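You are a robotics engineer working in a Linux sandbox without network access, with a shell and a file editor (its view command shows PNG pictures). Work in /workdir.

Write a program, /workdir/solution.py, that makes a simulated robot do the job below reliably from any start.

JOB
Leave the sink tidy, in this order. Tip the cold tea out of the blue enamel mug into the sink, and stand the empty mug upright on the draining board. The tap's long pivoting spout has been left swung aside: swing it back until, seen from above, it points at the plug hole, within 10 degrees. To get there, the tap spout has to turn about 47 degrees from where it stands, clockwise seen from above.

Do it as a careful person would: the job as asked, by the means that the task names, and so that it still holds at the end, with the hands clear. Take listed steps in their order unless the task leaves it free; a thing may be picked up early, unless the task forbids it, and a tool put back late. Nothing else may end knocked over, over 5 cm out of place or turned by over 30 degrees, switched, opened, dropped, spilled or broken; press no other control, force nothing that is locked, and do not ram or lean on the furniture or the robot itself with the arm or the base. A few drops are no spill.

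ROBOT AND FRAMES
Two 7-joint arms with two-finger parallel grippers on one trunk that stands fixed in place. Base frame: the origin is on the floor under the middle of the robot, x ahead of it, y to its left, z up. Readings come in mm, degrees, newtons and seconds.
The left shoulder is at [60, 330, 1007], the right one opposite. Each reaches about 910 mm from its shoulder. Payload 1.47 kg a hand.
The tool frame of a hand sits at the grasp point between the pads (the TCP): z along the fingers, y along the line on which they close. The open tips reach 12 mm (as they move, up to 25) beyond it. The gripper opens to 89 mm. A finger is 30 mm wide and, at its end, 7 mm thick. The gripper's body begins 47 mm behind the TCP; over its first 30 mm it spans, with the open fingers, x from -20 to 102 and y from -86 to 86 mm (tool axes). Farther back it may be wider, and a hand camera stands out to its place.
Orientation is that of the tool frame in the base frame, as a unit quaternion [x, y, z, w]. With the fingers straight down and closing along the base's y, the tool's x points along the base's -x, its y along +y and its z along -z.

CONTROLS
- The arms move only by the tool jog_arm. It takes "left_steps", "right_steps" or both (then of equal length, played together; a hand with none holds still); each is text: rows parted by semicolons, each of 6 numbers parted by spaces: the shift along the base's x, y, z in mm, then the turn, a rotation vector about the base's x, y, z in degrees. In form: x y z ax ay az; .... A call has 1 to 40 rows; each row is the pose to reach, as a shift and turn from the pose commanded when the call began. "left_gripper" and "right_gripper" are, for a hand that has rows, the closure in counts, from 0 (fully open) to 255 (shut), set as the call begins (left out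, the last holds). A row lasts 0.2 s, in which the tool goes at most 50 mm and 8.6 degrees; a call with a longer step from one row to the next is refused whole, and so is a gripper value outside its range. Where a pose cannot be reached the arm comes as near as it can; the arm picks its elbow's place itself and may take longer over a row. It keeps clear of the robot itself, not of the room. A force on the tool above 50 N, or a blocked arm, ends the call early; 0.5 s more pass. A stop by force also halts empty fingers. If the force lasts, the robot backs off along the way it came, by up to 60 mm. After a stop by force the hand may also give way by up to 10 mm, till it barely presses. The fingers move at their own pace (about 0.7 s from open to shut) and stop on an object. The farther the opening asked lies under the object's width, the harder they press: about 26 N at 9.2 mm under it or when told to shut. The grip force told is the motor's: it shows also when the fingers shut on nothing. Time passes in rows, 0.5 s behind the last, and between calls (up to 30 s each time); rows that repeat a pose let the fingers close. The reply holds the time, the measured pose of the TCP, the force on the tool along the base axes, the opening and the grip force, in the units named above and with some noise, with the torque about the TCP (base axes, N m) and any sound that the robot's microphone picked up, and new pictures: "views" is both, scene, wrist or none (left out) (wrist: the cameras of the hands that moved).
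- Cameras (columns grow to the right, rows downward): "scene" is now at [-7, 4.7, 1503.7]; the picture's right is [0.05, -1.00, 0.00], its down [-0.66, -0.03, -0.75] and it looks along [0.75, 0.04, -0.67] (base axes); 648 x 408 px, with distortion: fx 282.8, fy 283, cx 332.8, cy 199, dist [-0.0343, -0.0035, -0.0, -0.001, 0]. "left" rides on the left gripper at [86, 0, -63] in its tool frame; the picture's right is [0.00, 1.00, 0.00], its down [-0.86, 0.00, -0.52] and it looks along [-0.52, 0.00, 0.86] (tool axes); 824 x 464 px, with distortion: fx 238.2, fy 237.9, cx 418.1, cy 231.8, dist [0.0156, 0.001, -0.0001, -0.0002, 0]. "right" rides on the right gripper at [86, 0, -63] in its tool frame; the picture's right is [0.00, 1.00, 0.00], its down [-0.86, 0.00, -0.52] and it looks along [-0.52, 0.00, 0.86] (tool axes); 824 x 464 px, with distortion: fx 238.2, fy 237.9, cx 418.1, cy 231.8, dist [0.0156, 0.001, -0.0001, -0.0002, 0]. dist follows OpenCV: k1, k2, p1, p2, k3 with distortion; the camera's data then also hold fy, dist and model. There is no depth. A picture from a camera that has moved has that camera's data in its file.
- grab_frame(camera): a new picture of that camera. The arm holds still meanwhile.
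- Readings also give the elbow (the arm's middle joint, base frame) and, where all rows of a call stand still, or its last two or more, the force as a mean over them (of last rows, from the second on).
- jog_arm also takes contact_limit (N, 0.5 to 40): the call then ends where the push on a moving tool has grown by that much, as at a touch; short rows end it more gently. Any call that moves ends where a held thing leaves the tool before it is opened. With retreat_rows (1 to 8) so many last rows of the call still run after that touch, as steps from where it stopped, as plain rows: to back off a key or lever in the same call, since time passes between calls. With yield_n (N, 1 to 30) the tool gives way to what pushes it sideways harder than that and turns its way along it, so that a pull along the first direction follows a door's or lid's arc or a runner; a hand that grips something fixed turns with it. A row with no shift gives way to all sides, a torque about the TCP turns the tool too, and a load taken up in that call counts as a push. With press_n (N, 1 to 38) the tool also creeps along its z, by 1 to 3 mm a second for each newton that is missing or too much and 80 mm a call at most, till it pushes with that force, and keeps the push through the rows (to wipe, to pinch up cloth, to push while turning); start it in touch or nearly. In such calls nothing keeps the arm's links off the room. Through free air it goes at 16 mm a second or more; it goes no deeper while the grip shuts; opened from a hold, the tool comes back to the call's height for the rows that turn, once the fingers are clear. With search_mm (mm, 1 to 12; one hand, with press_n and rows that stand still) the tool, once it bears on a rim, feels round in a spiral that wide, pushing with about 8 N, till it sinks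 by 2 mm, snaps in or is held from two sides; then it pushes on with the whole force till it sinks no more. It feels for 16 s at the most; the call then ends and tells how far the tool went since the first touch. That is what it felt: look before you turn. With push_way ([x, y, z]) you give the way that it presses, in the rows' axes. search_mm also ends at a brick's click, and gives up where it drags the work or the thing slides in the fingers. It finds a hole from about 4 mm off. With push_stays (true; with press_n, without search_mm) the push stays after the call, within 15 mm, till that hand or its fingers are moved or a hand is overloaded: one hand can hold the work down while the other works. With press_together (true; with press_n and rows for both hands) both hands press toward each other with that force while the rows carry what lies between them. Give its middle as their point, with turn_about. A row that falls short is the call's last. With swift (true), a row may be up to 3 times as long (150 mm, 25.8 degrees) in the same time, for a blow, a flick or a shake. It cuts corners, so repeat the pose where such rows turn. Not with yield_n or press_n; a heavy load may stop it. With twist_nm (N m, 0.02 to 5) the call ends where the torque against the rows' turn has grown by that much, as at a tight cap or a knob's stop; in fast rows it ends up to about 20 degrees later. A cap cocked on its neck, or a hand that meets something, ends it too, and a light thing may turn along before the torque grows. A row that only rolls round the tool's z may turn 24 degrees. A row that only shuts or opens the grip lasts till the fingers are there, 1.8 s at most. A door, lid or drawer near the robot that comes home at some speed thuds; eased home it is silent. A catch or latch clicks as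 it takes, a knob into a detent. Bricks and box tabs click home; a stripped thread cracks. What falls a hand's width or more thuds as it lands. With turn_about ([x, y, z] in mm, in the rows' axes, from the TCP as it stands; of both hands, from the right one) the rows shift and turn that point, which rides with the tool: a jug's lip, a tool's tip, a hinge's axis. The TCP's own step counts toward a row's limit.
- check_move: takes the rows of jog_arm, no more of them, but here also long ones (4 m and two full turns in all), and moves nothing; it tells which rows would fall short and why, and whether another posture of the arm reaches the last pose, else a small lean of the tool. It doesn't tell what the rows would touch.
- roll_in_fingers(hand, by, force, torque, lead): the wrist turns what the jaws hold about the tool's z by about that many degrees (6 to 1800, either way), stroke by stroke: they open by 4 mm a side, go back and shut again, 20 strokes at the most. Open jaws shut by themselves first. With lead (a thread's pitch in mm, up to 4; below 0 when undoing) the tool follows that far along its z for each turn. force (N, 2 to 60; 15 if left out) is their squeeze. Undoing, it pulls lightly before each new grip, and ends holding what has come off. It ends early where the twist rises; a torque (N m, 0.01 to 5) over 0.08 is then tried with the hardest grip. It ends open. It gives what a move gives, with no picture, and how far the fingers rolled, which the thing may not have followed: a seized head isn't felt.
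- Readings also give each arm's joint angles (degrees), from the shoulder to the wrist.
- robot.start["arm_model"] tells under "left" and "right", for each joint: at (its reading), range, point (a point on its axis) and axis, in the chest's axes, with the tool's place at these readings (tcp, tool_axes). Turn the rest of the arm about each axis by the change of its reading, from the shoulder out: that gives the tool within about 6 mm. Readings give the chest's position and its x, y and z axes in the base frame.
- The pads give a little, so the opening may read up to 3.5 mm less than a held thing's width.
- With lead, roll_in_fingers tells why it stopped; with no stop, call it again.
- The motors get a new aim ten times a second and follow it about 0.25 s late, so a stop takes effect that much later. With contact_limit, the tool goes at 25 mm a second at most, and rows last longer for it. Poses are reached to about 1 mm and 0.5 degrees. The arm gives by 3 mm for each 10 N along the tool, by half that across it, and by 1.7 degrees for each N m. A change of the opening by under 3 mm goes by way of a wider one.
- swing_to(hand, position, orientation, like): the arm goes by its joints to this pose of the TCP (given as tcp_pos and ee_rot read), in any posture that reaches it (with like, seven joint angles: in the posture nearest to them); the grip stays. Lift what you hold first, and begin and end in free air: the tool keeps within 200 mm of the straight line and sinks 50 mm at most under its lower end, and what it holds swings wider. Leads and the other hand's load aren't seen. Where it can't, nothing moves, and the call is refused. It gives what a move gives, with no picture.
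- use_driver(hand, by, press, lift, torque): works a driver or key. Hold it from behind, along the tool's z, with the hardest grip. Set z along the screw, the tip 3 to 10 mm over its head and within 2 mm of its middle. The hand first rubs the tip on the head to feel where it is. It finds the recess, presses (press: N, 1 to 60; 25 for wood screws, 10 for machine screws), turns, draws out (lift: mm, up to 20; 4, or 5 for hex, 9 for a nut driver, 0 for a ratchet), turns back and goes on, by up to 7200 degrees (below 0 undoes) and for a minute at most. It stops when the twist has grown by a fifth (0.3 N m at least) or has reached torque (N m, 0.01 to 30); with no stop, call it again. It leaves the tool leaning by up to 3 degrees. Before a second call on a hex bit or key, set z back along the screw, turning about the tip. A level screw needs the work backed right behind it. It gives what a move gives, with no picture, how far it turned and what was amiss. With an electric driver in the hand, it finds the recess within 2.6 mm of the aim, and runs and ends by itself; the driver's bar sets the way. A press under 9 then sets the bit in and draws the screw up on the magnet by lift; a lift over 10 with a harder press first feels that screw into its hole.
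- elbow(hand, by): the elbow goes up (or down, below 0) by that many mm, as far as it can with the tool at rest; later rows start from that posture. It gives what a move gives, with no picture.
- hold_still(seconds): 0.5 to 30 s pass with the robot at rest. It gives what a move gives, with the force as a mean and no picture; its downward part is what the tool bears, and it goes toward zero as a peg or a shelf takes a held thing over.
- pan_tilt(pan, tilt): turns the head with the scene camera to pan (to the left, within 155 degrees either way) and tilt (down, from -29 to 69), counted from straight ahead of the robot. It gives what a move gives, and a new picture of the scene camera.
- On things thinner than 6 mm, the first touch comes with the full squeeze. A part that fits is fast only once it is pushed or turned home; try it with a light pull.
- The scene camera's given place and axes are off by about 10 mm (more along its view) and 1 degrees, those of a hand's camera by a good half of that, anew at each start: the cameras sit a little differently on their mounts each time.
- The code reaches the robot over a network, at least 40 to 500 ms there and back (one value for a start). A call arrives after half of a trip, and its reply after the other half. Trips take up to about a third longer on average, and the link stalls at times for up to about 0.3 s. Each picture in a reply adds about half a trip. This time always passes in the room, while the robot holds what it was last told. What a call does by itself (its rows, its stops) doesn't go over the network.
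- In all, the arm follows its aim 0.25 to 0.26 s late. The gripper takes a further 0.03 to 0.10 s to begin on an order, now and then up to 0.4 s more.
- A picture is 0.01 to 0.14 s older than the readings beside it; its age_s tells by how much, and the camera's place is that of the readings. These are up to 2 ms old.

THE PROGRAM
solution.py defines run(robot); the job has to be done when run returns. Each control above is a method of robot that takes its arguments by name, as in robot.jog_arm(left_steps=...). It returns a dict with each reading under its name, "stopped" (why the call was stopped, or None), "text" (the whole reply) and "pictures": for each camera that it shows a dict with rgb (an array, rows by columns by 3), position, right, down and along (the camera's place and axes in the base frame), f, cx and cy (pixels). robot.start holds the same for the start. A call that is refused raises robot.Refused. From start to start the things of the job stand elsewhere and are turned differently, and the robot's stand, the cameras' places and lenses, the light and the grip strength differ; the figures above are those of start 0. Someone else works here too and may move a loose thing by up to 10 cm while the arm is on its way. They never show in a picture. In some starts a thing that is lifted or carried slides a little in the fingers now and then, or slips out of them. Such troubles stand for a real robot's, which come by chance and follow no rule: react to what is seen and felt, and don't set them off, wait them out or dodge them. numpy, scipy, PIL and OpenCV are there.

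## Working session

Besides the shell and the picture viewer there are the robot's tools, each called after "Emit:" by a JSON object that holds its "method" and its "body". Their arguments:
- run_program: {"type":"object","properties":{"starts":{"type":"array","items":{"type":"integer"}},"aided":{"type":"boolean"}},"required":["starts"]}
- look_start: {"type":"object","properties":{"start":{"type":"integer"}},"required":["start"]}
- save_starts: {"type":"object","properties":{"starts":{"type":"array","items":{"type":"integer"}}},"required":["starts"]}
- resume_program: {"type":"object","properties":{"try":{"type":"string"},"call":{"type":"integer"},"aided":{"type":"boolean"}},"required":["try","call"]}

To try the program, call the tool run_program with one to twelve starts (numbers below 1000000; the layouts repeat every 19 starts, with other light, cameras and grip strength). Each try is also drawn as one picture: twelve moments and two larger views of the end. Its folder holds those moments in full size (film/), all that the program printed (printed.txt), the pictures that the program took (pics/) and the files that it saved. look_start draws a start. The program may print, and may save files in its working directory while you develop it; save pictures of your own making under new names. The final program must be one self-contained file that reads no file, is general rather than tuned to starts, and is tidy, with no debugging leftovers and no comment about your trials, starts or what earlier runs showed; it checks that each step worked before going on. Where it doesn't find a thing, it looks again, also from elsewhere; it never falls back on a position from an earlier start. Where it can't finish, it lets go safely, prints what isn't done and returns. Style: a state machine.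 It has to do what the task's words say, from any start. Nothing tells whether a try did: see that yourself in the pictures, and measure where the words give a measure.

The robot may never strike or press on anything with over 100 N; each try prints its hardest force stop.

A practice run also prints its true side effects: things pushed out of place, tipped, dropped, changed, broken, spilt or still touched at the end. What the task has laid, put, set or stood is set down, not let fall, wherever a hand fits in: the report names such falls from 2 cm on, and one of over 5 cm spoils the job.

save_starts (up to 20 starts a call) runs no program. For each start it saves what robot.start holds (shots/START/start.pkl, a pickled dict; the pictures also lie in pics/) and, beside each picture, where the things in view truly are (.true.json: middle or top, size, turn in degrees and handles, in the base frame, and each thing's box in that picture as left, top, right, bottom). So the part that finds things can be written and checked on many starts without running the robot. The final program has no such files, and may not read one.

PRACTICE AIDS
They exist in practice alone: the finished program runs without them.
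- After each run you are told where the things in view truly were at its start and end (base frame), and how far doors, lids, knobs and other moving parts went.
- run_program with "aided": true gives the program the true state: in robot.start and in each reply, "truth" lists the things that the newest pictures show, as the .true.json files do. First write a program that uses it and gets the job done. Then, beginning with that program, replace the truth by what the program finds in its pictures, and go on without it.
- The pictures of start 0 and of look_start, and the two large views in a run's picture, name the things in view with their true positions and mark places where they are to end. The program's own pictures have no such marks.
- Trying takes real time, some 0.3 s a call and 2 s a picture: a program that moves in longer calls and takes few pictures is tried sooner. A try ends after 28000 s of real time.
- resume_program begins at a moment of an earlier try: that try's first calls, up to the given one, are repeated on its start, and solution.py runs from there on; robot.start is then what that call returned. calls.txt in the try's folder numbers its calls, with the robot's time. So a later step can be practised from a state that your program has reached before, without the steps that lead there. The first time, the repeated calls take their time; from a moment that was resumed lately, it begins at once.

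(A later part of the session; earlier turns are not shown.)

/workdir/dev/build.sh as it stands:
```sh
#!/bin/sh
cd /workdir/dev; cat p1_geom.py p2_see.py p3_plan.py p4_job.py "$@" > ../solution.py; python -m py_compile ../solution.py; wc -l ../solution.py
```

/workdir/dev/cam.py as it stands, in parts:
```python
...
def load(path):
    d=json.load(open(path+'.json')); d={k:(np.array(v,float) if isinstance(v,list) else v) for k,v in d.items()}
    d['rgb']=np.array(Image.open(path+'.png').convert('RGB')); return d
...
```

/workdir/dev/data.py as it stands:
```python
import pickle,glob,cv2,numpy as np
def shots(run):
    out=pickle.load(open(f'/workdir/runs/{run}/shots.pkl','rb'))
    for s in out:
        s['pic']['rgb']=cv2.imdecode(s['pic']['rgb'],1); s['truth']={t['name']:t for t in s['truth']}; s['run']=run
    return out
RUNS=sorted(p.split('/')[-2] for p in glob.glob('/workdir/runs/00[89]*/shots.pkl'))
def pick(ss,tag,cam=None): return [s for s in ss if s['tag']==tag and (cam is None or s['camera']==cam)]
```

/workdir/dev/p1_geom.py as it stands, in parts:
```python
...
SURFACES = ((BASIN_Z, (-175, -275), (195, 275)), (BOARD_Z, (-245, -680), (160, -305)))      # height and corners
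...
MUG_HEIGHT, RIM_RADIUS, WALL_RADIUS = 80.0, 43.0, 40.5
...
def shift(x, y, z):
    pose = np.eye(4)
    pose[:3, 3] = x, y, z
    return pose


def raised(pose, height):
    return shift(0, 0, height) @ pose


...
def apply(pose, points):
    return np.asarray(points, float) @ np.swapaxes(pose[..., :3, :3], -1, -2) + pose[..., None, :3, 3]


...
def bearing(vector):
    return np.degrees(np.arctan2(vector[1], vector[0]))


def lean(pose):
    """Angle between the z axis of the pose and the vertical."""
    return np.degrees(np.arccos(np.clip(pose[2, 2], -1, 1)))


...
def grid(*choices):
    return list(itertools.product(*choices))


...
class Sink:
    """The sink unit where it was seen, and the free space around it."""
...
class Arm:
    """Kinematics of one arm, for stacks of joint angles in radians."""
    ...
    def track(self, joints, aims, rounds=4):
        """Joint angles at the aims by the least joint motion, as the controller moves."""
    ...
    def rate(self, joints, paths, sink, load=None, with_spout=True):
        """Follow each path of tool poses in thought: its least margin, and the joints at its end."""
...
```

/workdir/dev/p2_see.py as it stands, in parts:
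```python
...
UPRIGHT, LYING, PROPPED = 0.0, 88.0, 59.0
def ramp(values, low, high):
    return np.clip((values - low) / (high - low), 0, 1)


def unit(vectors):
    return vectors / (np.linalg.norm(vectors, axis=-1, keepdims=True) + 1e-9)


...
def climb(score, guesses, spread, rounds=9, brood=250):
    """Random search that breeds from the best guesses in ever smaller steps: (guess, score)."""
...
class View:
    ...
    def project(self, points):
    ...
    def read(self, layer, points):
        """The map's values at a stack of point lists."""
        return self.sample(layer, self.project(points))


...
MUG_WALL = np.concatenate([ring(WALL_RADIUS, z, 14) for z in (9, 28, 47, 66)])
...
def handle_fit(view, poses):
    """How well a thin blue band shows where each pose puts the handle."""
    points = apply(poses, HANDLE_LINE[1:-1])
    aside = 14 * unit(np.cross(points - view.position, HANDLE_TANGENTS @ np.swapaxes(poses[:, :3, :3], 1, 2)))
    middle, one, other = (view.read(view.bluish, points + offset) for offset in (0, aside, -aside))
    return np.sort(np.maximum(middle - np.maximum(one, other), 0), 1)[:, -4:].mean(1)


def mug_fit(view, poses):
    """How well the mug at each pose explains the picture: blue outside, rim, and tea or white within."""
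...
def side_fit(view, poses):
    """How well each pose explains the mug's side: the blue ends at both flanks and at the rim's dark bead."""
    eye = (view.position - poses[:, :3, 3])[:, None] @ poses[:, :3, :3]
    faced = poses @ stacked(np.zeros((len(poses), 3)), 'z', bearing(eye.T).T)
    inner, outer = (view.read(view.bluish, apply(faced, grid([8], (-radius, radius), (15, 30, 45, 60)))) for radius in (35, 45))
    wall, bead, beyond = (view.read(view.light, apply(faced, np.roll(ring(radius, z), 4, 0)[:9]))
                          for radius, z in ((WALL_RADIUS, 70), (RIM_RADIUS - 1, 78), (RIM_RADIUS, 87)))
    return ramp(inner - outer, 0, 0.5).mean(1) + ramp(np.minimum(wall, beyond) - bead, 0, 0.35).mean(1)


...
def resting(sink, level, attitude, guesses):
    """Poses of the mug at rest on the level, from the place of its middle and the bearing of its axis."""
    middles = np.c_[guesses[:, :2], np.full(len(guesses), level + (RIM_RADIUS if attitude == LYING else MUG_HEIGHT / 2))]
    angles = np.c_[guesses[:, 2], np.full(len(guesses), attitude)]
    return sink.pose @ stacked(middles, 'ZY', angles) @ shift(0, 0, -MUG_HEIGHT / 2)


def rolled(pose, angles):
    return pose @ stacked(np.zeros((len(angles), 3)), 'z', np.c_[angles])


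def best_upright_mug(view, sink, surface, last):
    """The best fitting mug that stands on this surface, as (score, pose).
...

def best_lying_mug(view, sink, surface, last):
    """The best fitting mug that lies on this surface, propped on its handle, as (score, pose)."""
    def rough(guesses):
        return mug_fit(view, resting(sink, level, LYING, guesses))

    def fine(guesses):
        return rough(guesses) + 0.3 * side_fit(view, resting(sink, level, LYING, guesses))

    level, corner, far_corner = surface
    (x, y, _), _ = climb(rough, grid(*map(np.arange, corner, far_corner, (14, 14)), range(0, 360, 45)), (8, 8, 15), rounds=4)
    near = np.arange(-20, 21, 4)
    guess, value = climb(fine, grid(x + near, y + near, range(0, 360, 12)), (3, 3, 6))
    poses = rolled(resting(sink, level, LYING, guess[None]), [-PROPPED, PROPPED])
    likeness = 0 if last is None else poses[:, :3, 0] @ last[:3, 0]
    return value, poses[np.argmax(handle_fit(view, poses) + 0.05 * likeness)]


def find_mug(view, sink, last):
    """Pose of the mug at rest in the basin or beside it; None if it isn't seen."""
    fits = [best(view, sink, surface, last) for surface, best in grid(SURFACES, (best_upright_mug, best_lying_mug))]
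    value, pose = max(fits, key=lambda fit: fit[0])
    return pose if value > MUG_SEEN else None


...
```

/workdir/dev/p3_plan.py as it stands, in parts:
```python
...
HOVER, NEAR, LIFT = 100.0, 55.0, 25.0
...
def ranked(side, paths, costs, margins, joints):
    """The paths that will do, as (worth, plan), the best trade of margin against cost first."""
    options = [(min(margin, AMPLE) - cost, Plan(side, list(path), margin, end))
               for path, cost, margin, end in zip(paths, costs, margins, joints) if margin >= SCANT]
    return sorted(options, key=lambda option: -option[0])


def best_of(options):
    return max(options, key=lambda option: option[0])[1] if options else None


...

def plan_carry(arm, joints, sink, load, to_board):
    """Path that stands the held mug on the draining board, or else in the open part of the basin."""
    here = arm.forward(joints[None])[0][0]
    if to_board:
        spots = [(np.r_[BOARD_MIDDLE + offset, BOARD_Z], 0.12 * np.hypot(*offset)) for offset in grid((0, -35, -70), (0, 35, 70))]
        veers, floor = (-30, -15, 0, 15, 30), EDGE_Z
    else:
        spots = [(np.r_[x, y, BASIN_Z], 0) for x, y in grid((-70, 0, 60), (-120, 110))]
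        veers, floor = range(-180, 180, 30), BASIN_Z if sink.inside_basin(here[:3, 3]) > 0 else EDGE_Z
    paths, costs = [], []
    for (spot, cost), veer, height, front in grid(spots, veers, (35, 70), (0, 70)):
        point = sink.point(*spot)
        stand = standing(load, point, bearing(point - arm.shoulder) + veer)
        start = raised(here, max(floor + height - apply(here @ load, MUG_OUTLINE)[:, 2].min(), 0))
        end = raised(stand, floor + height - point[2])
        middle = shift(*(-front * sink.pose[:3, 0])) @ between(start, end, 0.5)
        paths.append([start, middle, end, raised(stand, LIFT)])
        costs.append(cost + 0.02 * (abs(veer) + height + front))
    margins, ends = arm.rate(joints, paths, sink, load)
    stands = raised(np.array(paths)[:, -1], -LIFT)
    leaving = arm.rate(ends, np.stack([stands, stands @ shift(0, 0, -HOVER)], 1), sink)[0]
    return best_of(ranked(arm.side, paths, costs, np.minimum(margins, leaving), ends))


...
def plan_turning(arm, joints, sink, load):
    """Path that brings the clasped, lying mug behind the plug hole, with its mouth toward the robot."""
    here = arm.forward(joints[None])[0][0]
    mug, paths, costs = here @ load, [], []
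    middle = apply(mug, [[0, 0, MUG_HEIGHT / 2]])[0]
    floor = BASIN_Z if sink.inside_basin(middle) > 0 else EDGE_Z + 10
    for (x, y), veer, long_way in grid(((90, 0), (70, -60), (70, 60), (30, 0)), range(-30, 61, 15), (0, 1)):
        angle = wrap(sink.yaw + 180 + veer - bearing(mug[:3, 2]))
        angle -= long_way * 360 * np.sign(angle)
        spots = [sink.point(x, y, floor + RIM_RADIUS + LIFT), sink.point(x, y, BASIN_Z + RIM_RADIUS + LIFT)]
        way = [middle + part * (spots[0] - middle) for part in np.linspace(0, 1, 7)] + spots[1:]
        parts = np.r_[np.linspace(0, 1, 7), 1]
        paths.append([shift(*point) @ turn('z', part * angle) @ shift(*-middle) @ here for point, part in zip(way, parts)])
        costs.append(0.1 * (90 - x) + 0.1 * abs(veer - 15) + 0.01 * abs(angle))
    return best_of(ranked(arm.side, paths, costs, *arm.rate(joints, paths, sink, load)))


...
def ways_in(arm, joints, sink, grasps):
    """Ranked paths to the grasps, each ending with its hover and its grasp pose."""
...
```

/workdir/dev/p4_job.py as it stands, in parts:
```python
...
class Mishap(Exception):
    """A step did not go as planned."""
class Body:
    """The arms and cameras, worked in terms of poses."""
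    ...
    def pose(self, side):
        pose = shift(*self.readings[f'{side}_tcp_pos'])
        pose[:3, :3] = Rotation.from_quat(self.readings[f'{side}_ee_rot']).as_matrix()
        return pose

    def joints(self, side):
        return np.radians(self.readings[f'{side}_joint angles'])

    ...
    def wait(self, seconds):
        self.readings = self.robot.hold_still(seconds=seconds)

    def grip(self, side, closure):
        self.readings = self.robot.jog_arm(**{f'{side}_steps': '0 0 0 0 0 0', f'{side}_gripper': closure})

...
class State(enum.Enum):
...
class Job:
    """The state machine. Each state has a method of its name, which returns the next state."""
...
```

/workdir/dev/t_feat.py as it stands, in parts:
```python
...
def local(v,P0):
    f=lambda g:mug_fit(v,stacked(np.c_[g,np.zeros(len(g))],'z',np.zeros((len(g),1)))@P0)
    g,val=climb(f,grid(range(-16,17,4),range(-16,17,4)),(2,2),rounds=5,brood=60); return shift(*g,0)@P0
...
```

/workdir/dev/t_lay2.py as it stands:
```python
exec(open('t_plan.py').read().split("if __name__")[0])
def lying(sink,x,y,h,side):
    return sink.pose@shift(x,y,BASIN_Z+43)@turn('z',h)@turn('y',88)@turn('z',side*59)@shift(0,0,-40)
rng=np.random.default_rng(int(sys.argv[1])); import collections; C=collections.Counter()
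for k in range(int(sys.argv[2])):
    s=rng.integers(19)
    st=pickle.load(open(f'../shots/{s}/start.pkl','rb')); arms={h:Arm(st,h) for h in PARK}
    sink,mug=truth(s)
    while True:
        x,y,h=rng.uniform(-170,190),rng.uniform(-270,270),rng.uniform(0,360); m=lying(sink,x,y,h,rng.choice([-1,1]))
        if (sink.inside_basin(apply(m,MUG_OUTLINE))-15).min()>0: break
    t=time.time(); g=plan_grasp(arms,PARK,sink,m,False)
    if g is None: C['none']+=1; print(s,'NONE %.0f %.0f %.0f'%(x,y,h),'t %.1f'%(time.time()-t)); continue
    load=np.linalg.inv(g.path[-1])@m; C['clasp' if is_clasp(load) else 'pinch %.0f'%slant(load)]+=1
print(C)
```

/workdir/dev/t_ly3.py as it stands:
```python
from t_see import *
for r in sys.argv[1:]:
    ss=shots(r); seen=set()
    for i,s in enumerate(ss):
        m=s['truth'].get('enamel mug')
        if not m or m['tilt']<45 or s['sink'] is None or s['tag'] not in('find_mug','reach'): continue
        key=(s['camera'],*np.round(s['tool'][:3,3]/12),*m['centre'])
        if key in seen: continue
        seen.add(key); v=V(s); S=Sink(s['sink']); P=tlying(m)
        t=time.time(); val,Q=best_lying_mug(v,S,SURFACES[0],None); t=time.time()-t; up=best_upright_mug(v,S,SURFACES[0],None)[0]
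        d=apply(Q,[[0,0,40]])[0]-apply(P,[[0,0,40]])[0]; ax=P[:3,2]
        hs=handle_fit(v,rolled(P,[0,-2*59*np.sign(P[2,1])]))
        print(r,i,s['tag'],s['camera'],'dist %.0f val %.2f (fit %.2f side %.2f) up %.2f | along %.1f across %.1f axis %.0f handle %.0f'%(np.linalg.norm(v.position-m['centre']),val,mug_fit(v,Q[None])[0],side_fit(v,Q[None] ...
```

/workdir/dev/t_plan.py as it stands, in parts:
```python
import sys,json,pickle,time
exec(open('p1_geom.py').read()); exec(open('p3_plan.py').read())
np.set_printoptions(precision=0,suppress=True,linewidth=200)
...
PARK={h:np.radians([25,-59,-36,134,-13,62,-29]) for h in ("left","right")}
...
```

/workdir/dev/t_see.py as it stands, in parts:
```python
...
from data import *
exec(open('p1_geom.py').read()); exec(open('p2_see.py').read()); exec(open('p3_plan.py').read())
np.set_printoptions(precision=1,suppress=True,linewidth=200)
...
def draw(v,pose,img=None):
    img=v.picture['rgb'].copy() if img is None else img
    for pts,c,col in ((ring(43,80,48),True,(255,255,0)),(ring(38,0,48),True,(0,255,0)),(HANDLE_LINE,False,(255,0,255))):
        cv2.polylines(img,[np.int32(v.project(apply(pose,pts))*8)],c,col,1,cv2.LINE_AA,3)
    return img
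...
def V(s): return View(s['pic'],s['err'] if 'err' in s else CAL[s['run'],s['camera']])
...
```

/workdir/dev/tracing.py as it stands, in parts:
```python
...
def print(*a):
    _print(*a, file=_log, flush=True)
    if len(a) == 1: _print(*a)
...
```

View /workdir/runs/019_start3/film.png

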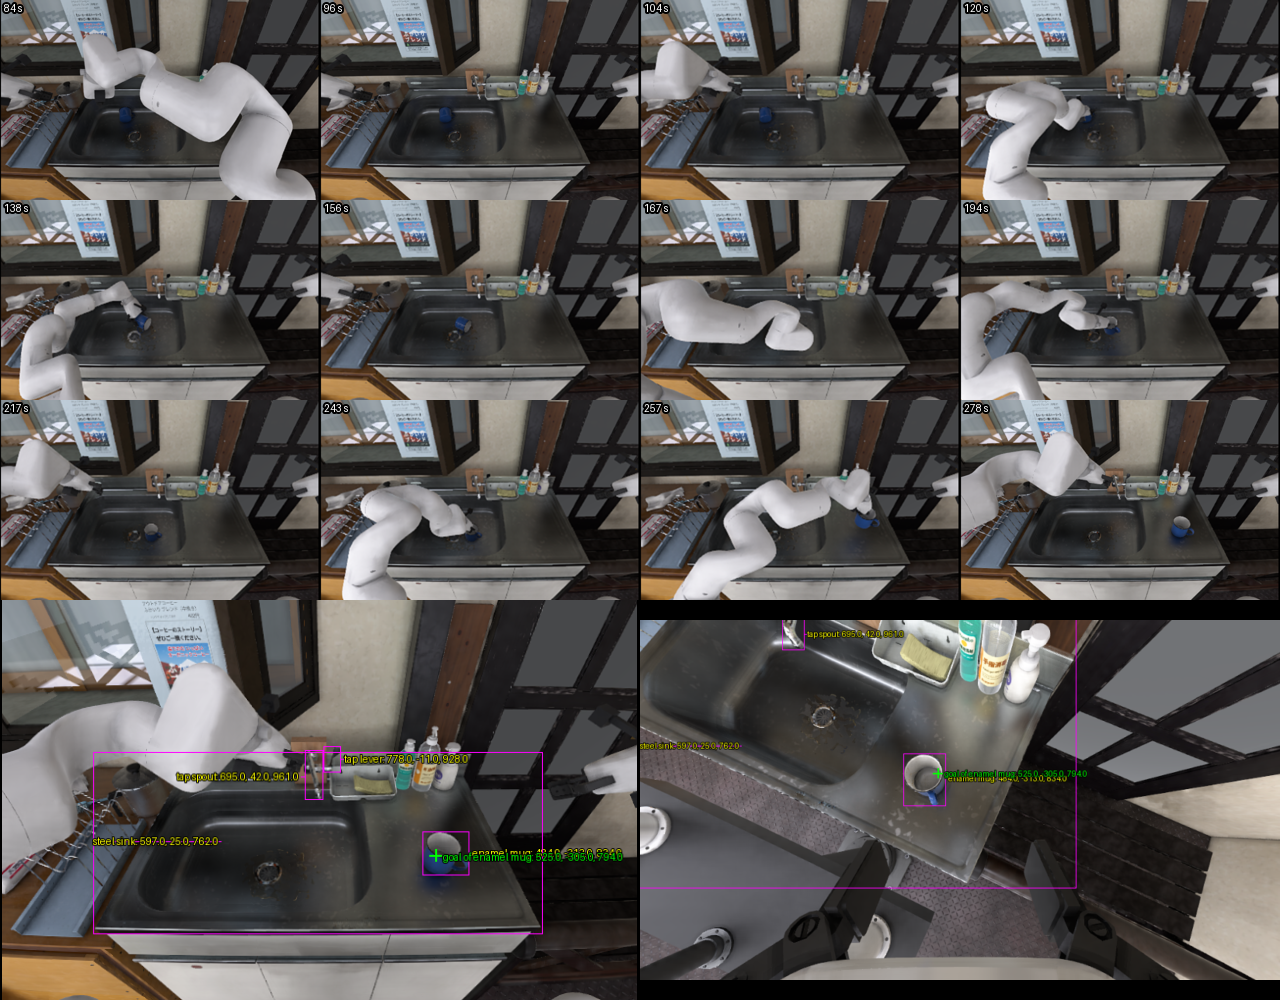

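```bash
cd /workdir/dev; python - <<'EOF'
s=open('p2_see.py').read()
a=s.index('def best_lying_mug('); b=s.index('def find_mug(')
s=s[:a]+'''def best_lying_mug(view, sink, surface, last):
    """The best fitting mug that lies on this surface, propped on its handle, as (score, pose)."""
    def score(guesses):
        poses = resting(sink, level, LYING, guesses)
        return mug_fit(view, poses) + 0.3 * side_fit(view, poses)

    level, corner, far_corner = surface
    places = np.array(grid(*map(np.arange, corner, far_corner, (5, 5)), [0]))
    bluest = np.argsort(-view.read(view.blue, apply(resting(sink, level, UPRIGHT, places), MUG_WALL)).mean(1))[:220]
    guess, value = climb(score, [(x, y, heading) for (x, y, _), heading in grid(places[bluest], range(0, 360, 12))], (3, 3, 6))
    poses = rolled(resting(sink, level, LYING, guess[None]), [-PROPPED, PROPPED])
    likeness = 0 if last is None else poses[:, :3, 0] @ last[:3, 0]
    return value, poses[np.argmax(handle_fit(view, poses) + 0.05 * likeness)]


'''+s[b:]
open('p2_see.py','w').write(s)
s=open('p3_plan.py').read()
s=s.replace('''    margins, ends = arm.rate(joints, paths, sink, load)
    stands = raised(np.array(paths)[:, -1], -LIFT)
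    leaving = arm.rate(ends, np.stack([stands, stands @ shift(0, 0, -HOVER)], 1), sink)[0]
    return best_of(ranked(arm.side, paths, costs, np.minimum(margins, leaving), ends))
''','''    return best_delivery(arm, joints, sink, load, paths, costs)
''')
s=s.replace('''def plan_carry(''','''def best_delivery(arm, joints, sink, load, paths, costs):
    """The best of these paths, given that the mug is then set down and the hand drawn back from it."""
    margins, ends = arm.rate(joints, paths, sink, load)
    down = raised(np.array(paths)[:, -1], -LIFT)
    leaving = arm.rate(ends, np.stack([down, down @ shift(0, 0, -HOVER)], 1), sink)[0]
    return best_of(ranked(arm.side, paths, costs, np.minimum(margins, leaving), ends))


def plan_carry(''')
s=s.replace('''0.01 * abs(angle))
    return best_of(ranked(arm.side, paths, costs, *arm.rate(joints, paths, sink, load)))''','''0.01 * abs(angle))
    return best_delivery(arm, joints, sink, load, paths, costs)''')
open('p3_plan.py','w').write(s)
s=open('t_ly3.py').read()
s=s.replace("'dist %.0f val","'true %.2f'%(mug_fit(v,P[None])[0]+.3*side_fit(v,P[None])[0]),'dist %.0f val")
open('t_ly3.py','w').write(s)
EOF
export OMP_NUM_THREADS=1; python t_ly3.py 016_start0 011_start5 018_start0 019_start3 | cut -c5-
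cat > t_x.py <<'EOF'
exec(open('t_plan.py').read().split("if __name__")[0])
from data import *
import re
ss=shots('019_start3'); st=pickle.load(open('../shots/3/start.pkl','rb')); arms={h:Arm(st,h) for h in PARK}
s=[s for s in ss if s['tag']=='reach'][0]; sink=Sink(s['sink']); sink.spout_bearing=193.4
mug=[s for s in ss if s['tag']=='reach'][2]['mug']; load=s['load']
arm=arms['left']; g=[o[1] for o in ways_in(arm,PARK['left'],sink,[(mug@np.linalg.inv(load),0)])][0]
q=arm.rate(g.joints,[[raised(g.path[-1],25)]],sink)[1][0]
_bd=best_delivery
best_delivery=lambda arm,j,s,l,paths,costs: best_of(ranked(arm.side,paths,costs,*arm.rate(j,paths,s,l)))
p=plan_turning(arm,q,sink,load); print(p.margin,p.path[-1][:3,3],p.path[-1][:3,2]*100,np.degrees(p.joints))
q2=p.joints[None]
for d in range(0,101,20):
    aim=(raised(p.path[-1],-25)@shift(0,0,-d))[None]; q2=arm.track(q2,aim); print(d,arm.margins(q2,aim,sink,None,True),arm.margins(q2,aim,sink,None,False)[0],np.degrees(q2))
best_delivery=_bd
p=plan_turning(arm,q,sink,load); print(p and (p.margin,p.path[-1][:3,3]))
EOF
python t_x.py
```

```text
start0 5 find_mug left true 0.85 dist 545 val 1.02 (fit 0.46 side 1.79) up 0.42 | along -3.9 across -2.1 axis 6 handle 5 [2. 0.] t 0.5
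start0 6 reach left true 0.71 dist 331 val 1.05 (fit 0.41 side 1.96) up 0.36 | along -4.8 across 2.6 axis -3 handle 2 [2. 0.] t 0.4
start0 7 reach left true 0.78 dist 208 val 0.95 (fit 0.28 side 1.95) up 0.57 | along -2.4 across 2.5 axis -0 handle 118 [ 0. 10.] t 0.4
start0 8 reach left true 0.69 dist 168 val 0.84 (fit 0.31 side 1.85) up 0.67 | along -2.9 across 1.9 axis 1 handle 1 [13.  2.] t 0.4
start0 12 reach left true 0.74 dist 208 val 0.94 (fit 0.27 side 1.95) up 0.60 | along -2.5 across 2.6 axis 0 handle 118 [ 0. 13.] t 0.4
start0 15 find_mug left true 0.83 dist 543 val 1.04 (fit 0.46 side 1.84) up 0.41 | along -4.4 across -1.9 axis 5 handle 4 [3. 0.] t 0.4
start0 21 reach left true 0.70 dist 331 val 1.03 (fit 0.39 side 1.95) up 0.35 | along -5.3 across 2.6 axis -3 handle 2 [0. 0.] t 0.4
start0 30 find_mug left true 0.83 dist 544 val 1.04 (fit 0.43 side 1.85) up 0.41 | along -4.3 across -2.5 axis 4 handle 4 [6. 0.] t 0.4
start0 33 reach left true 0.68 dist 168 val 0.84 (fit 0.30 side 1.86) up 0.62 | along -3.5 across 1.8 axis 1 handle 1 [12.  0.] t 0.5
start5 13 find_mug left true 0.41 dist 645 val 0.79 (fit 0.37 side 1.40) up 0.34 | along 9.5 across -1.3 axis 11 handle 130 [2. 0.] t 0.4
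start5 14 find_mug right true 1.02 dist 886 val 1.20 (fit 0.68 side 1.63) up 0.56 | along -11.0 across 2.6 axis 12 handle 112 [27.  0.] t 0.4
start5 15 find_mug left true 0.42 dist 643 val 0.81 (fit 0.36 side 1.46) up 0.36 | along 9.3 across -2.0 axis 9 handle 111 [2. 0.] t 0.4
start0 5 find_mug left true 0.89 dist 545 val 1.02 (fit 0.46 side 1.76) up 0.40 | along -4.1 across -1.4 axis 6 handle 6 [5. 0.] t 0.5
start0 6 reach left true 0.66 dist 330 val 1.07 (fit 0.42 side 1.92) up 0.40 | along -4.9 across 3.6 axis -1 handle 1 [0. 0.] t 0.4
start0 7 reach left true 0.78 dist 207 val 0.91 (fit 0.29 side 1.71) up 0.59 | along -5.2 across 2.2 axis -3 handle 118 [ 0. 11.] t 0.5
start0 8 reach left true 0.73 dist 169 val 0.86 (fit 0.41 side 1.44) up 0.62 | along -0.3 across 0.8 axis 3 handle 3 [22.  7.] t 0.4
start0 9 find_mug left true 0.78 dist 560 val 0.98 (fit 0.48 side 1.50) up 0.41 | along -0.7 across 5.3 axis 3 handle 3 [5. 0.] t 0.4
start0 10 reach left true 0.98 dist 378 val 1.51 (fit 1.13 side 1.29) up 0.56 | along 4.0 across -0.3 axis 2 handle 2 [21.  2.] t 0.3
start0 11 reach left true 0.72 dist 224 val 1.02 (fit 0.92 side 0.35) up 0.45 | along 7.4 across 2.8 axis -1 handle 1 [40.  0.] t 0.4
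start0 12 reach left true 0.80 dist 181 val 0.98 (fit 0.82 side 0.53) up 0.36 | along 6.4 across 5.5 axis -6 handle 5 [41.  0.] t 0.4
start3 5 find_mug left true 1.11 dist 560 val 1.15 (fit 0.65 side 1.63) up 0.33 | along -0.6 across 0.8 axis 2 handle 2 [1. 0.] t 0.4
start3 6 reach left true 1.11 dist 359 val 1.13 (fit 0.62 side 1.75) up 0.25 | along 2.1 across -0.4 axis 4 handle 4 [24.  0.] t 0.3
start3 7 reach left true 0.97 dist 199 val 1.04 (fit 0.48 side 1.73) up 0.34 | along -0.3 across 0.9 axis -7 handle 6 [3. 0.] t 0.4
start3 8 reach left true 0.96 dist 162 val 0.98 (fit 0.43 side 1.77) up 0.70 | along -0.5 across -0.0 axis -5 handle 4 [9. 0.] t 0.4
start3 9 find_mug left true 0.92 dist 555 val 0.99 (fit 0.61 side 1.34) up 0.31 | along 0.2 across -22.4 axis -97 handle 80 [14.  2.] t 0.4
start3 10 reach left true 1.13 dist 330 val 1.33 (fit 0.87 side 1.45) up 0.64 | along 0.2 across -1.7 axis 0 handle 1 [54.  0.] t 0.4
start3 11 reach left true 0.93 dist 215 val 1.07 (fit 0.92 side 0.47) up 0.54 | along 6.1 across -0.9 axis -0 handle 1 [42.  0.] t 0.4
start3 12 reach left true 0.98 dist 181 val 0.89 (fit 0.75 side 0.41) up 0.08 | along 7.5 across -8.4 axis 18 handle 16 [45.  0.] t 0.5
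25.064418018079284 [648. 157. 712.] [-32. -43. -85.] [-28.  85.  69.  65. -43.  76. -93.]
0 (array([21.]), array([32.])) [21.] [[-27.  88.  67.  64. -44.  75. -94.]]
20 (array([35.]), array([29.])) [35.] [[-27.  86.  68.  62. -43.  77. -95.]]
40 (array([18.]), array([26.])) [18.] [[-27.  85.  69.  61. -42.  80. -95.]]
60 (array([1.]), array([21.])) [1.] [[-26.  84.  69.  58. -42.  82. -96.]]
80 (array([-16.]), array([17.])) [-16.] [[-26.  83.  70.  55. -41.  85. -97.]]
100 (array([-33.]), array([11.])) [-33.] [[-25.  82.  70.  52. -40.  88. -98.]]
None
```

```bash
cd /workdir/dev; python - <<'EOF'
s=open('p2_see.py').read()
s=s.replace('''    guess, value = climb(score, [(x, y, heading) for (x, y, _), heading in grid(places[bluest], range(0, 360, 12))], (3, 3, 6))
''','''    guesses = [(x, y, heading) for (x, y, _), heading in grid(places[bluest], range(0, 360, 12))]
    if last is not None and lean(last) > 45 and abs(last[2, 3] - RIM_RADIUS - level) < 20:
        x, y, _ = sink.local(last[:3, 3] + MUG_HEIGHT / 2 * last[:3, 2])
        guesses += list(np.r_[x, y, bearing(last[:3, 2]) - sink.yaw] + grid(*[range(-12, 13, 3)] * 3))
    guess, value = climb(score, guesses, (3, 3, 6))
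''')
s=s.replace('''    return ramp(inner - outer, 0, 0.5).mean(1) + ramp(np.minimum(wall, beyond) - bead, 0, 0.35).mean(1)
''','''    sideways = ramp(-unit(eye[:, 0] - (0, 0, MUG_HEIGHT))[:, 2], -0.7, -0.2)
    return sideways * (ramp(inner - outer, 0, 0.5).mean(1) + ramp(np.minimum(wall, beyond) - bead, 0, 0.35).mean(1))
''')
open('p2_see.py','w').write(s)
s=open('p3_plan.py').read()
s=s.replace("grid(((90, 0), (70, -60), (70, 60), (30, 0)), range(-30, 61, 15), (0, 1))","grid(((90, 0), (70, -90), (70, 90), (0, -120), (0, 120)), range(-45, 61, 15), (0, 1))")
s=s.replace("behind the plug hole, with its mouth","into the open basin, with its mouth")
open('p3_plan.py','w').write(s)
s=open('t_ly3.py').read()
s=s.replace("best_lying_mug(v,S,SURFACES[0],None)","best_lying_mug(v,S,SURFACES[0],shift(3,-4,0)@s['mug'] if s['tag']=='reach' else None)")
open('t_ly3.py','w').write(s)
EOF
export OMP_NUM_THREADS=1; python t_ly3.py 018_start0 019_start3 | cut -c5-;  (python t_lay2.py 0 40 > /tmp/a.txt &  python t_lay2.py 1 40 > /tmp/b.txt; wait); cat /tmp/a.txt /tmp/b.txt
cat > t_ly4.py <<'EOF'
from t_see import *
ims=[]
for a in sys.argv[1:]:
    r,k=a.split(':'); s=shots(r)[int(k)]; v=V(s)
    m=find_mug(v,Sink(s['sink']),s['mug'] if s['tag']=='reach' else None); img=draw(v,m) if m is not None else v.picture['rgb'].copy()
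    tr=s['truth'].get('enamel mug'); ctr=np.array(tr['centre']) if tr else m[:3,3]
    c=v.project(ctr).astype(int); h=int(np.clip(238*110/np.linalg.norm(v.position-ctr),50,200)); x0,y0=np.clip(c[0]-h,0,824-2*h),np.clip(c[1]-h,0,464-2*h)
    ims.append(np.vstack([cv2.resize(i[y0:y0+2*h,x0:x0+2*h],(300,300),interpolation=cv2.INTER_CUBIC) for i in (v.picture['rgb'],img)]))
cv2.imwrite('/tmp/ly.png',np.hstack(ims)[...,::-1])
EOF
python t_ly4.py 019_start3:9 019_start3:12 019_start3:16 018_start0:12
```

```text
start0 5 find_mug left true 0.89 dist 545 val 1.02 (fit 0.46 side 1.76) up 0.40 | along -4.1 across -1.4 axis 6 handle 6 [5. 0.] t 0.3
start0 6 reach left true 0.66 dist 330 val 1.07 (fit 0.41 side 1.94) up 0.40 | along -4.9 across 3.6 axis -2 handle 1 [0. 0.] t 0.3
start0 7 reach left true 0.78 dist 207 val 0.91 (fit 0.40 side 1.70) up 0.59 | along -5.0 across 2.1 axis -3 handle 2 [ 0. 11.] t 0.4
start0 8 reach left true 0.73 dist 169 val 0.85 (fit 0.42 side 1.44) up 0.62 | along -0.2 across 0.9 axis 3 handle 3 [22.  7.] t 0.5
start0 9 find_mug left true 0.78 dist 560 val 0.98 (fit 0.48 side 1.51) up 0.41 | along -0.7 across 5.1 axis 3 handle 3 [5. 0.] t 0.4
start0 10 reach left true 0.73 dist 378 val 1.15 (fit 1.14 side 0.06) up 0.56 | along 4.0 across 0.2 axis 2 handle 2 [21.  2.] t 0.4
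start0 11 reach left true 0.69 dist 224 val 0.93 (fit 0.93 side 0.00) up 0.45 | along 7.4 across 1.3 axis 2 handle 2 [40.  0.] t 0.5
start0 12 reach left true 0.73 dist 181 val 0.83 (fit 0.83 side 0.00) up 0.36 | along 2.8 across 2.3 axis -1 handle 1 [41.  0.] t 0.5
start3 5 find_mug left true 1.11 dist 560 val 1.15 (fit 0.65 side 1.63) up 0.33 | along -0.6 across 0.8 axis 2 handle 2 [1. 0.] t 0.4
start3 6 reach left true 1.11 dist 359 val 1.13 (fit 0.63 side 1.71) up 0.25 | along -0.8 across 0.2 axis -4 handle 3 [24.  0.] t 0.4
start3 7 reach left true 0.97 dist 199 val 1.04 (fit 0.48 side 1.73) up 0.34 | along -0.3 across 0.9 axis -7 handle 6 [3. 0.] t 0.4
start3 8 reach left true 0.96 dist 162 val 0.98 (fit 0.43 side 1.77) up 0.70 | along -0.6 across -0.1 axis -5 handle 4 [9. 0.] t 0.5
start3 9 find_mug left true 0.92 dist 555 val 0.99 (fit 0.50 side 1.71) up 0.31 | along -2.7 across -1.7 axis -2 handle 2 [14.  2.] t 0.4
start3 10 reach left true 0.85 dist 330 val 1.02 (fit 0.87 side 0.39) up 0.64 | along 0.3 across -1.7 axis 0 handle 1 [54.  0.] t 0.3
start3 11 reach left true 0.81 dist 215 val 0.93 (fit 0.92 side 0.00) up 0.54 | along 6.1 across -0.8 axis -0 handle 1 [42.  0.] t 0.5
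start3 12 reach left true 0.74 dist 181 val 0.83 (fit 0.83 side 0.00) up 0.08 | along 4.4 across 1.8 axis -5 handle 4 [45.  0.] t 0.5
Counter({'clasp': 19, 'pinch 50': 8, 'pinch 60': 8, 'pinch 40': 3, 'pinch 30': 2})
Counter({'clasp': 17, 'pinch 40': 11, 'pinch 50': 7, 'pinch 60': 3, 'pinch 30': 2})
```

View /tmp/ly.png

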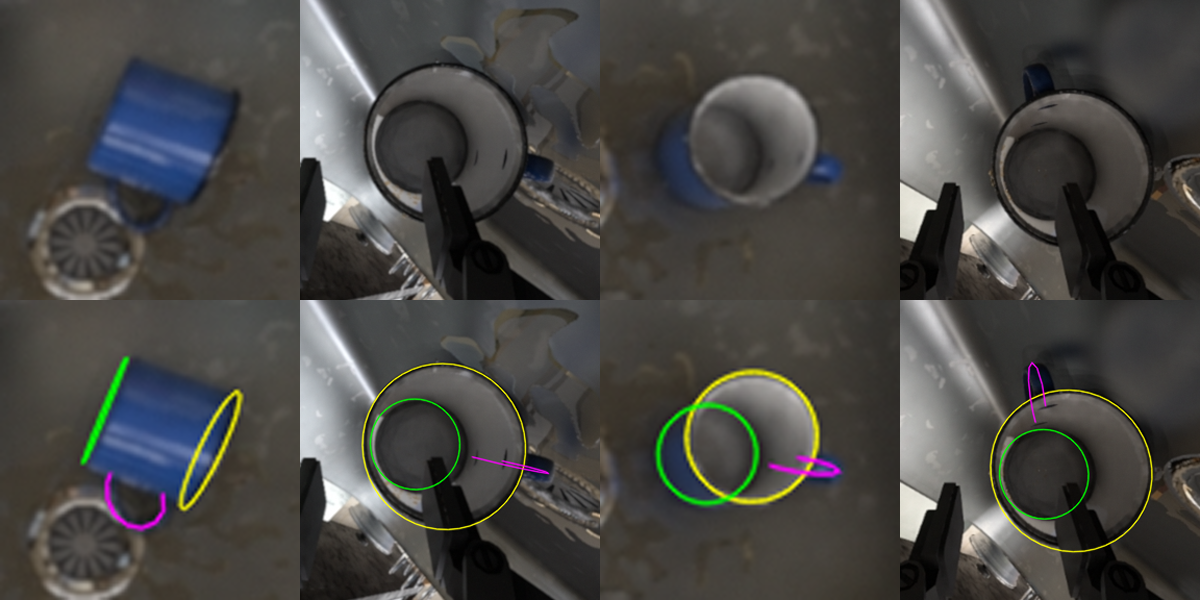

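```bash
cd /workdir/dev; export OMP_NUM_THREADS=1; cat > t_reg.py <<'EOF'
from t_see import *
runs=sorted(p.split('/')[-2] for pat in sys.argv[2:] for p in glob.glob(f'/workdir/runs/{pat}*/shots.pkl'))[int(sys.argv[1])::2]
out=[]
for r in runs:
    for i,s in enumerate(shots(r)):
        if s['tag'] not in('find_mug','reach'): continue
        v=V(s); S=Sink(s['sink'])
        up=[best_upright_mug(v,S,f,s['mug'])[0] for f in SURFACES]; ly=[best_lying_mug(v,S,f,s['mug'])[0] for f in SURFACES]
        out.append((r,i,s['tag'],up,ly))
pickle.dump(out,open(f'/tmp/reg{sys.argv[1]}.pkl','wb'))
EOF
cat > t_reg2.py <<'EOF'
import pickle,numpy as np
o=pickle.load(open('/tmp/reg0.pkl','rb'))+pickle.load(open('/tmp/reg1.pkl','rb'))
U=np.array([x[3] for x in o]); L=np.array([x[4] for x in o]); print(len(o))
q=[0,.01,.1,.5,.9,.99,1]
print('upright best',np.quantile(U.max(1),q).round(2)); print('upright other',np.quantile(U.min(1),q).round(2))
same=L[np.arange(len(o)),U.argmax(1)]; other=L[np.arange(len(o)),U.argmin(1)]
print('lying same surface',np.quantile(same,q).round(2),'other',np.quantile(other,q).round(2))
gap=U.max(1)-L.max(1); print('gap',np.quantile(gap,q).round(2))
for k in np.argsort(gap)[:8]: print(o[k][:3],np.round(U[k],2),np.round(L[k],2))
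EOF
(python t_reg.py 0 012 013 015 018 019 & python t_reg.py 1 012 013 015 018 019; wait); python t_reg2.py
```

```text
246
upright best [0.08 0.32 1.   1.27 1.41 1.48 1.5 ]
upright other [-0.23 -0.23 -0.21  0.03  0.38  0.44  0.44]
lying same surface [0.   0.02 0.14 0.46 0.71 1.1  1.15] other [-0.11 -0.11 -0.08  0.02  0.12  0.24  0.27]
gap [-0.88 -0.73  0.56  0.8   1.12  1.24  1.3 ]
('019_start3', 6, 'reach') [ 0.25 -0.1 ] [1.13 0.04]
('019_start3', 5, 'find_mug') [0.33 0.06] [1.15 0.15]
('019_start3', 12, 'reach') [ 0.08 -0.18] [0.83 0.01]
('019_start3', 7, 'reach') [ 0.34 -0.23] [1.04 0.  ]
('019_start3', 9, 'find_mug') [0.31 0.07] [0.99 0.22]
('018_start0', 6, 'reach') [ 0.4  -0.21] [ 1.08 -0.02]
('018_start0', 5, 'find_mug') [0.4 0.1] [1.02 0.06]
('018_start0', 10, 'reach') [ 0.56 -0.09] [1.15 0.02]
```

```bash
cd /workdir/dev; cat >> t_reg2.py <<'EOF'
print('--- upright pictures only')
k=[i for i,x in enumerate(o) if x[0][:3] in('012','013','015') or x[1]>13]
print('upright',np.quantile(U.max(1)[k],q).round(2),'lying',np.quantile(L.max(1)[k],q).round(2),'gap',np.quantile(gap[k],q).round(2))
for i in sorted(k,key=lambda i:gap[i])[:4]+sorted(k,key=lambda i:U[i].max())[:4]: print(o[i][:3],np.round(U[i],2),np.round(L[i],2))
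EOF
python t_reg2.py | sed -n '/---/,$p'
cat > drop.py <<'EOF'


# ---- development only: let the mug go once after tipping, to practise the recovery
_move2 = Body.move; _dropped = []
def move(self, side, path, pace, closure=None, touch=None):
    if _state == 'pour' and len(path) == 8 and not _dropped:
        if 'tipped' not in globals():
            globals()['tipped'] = 1
            return _move2(self, side, path, pace)
        rnd = np.random.default_rng(int(abs(self.robot.start['left_tcp_pos'][0]) * 10)); _dropped.append(1)
        _move2(self, side, path[:3], pace); print('       DROP'); self.grip(side, 0)
        here = self.pose(side)
        _move2(self, side, [here @ shift(0, 0, -45)], (rnd.uniform(40, 150), 30)); self.wait(1); self.grip(side, 255)
        _job.emptied = True
        raise Mishap('injected drop')
    return _move2(self, side, path, pace, closure, touch)
Body.move = move
MOST_VISITS = 7
Job.check_spout = lambda self: State.END
EOF
./build.sh tracing.py drop.py
```

```text
--- upright pictures only
upright [0.86 0.93 1.09 1.28 1.41 1.48 1.5 ] lying [0.05 0.06 0.14 0.43 0.66 0.74 0.75] gap [0.44 0.51 0.62 0.83 1.13 1.24 1.3 ]
('019_start3', 16, 'find_mug') [0.86 0.06] [0.43 0.03]
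('013_start120', 21, 'find_mug') [0.95 0.08] [0.45 0.06]
('018_start0', 19, 'reach') [ 1.11 -0.21] [0.61 0.08]
('012_start101', 17, 'find_mug') [0.35 1.16] [-0.06  0.63]
('019_start3', 16, 'find_mug') [0.86 0.06] [0.43 0.03]
('012_start109', 5, 'find_mug') [0.92 0.07] [0.31 0.04]
('019_start3', 17, 'reach') [ 0.93 -0.01] [0.13 0.08]
('018_start0', 16, 'find_mug') [0.94 0.11] [0.09 0.06]
1232 ../solution.py
```

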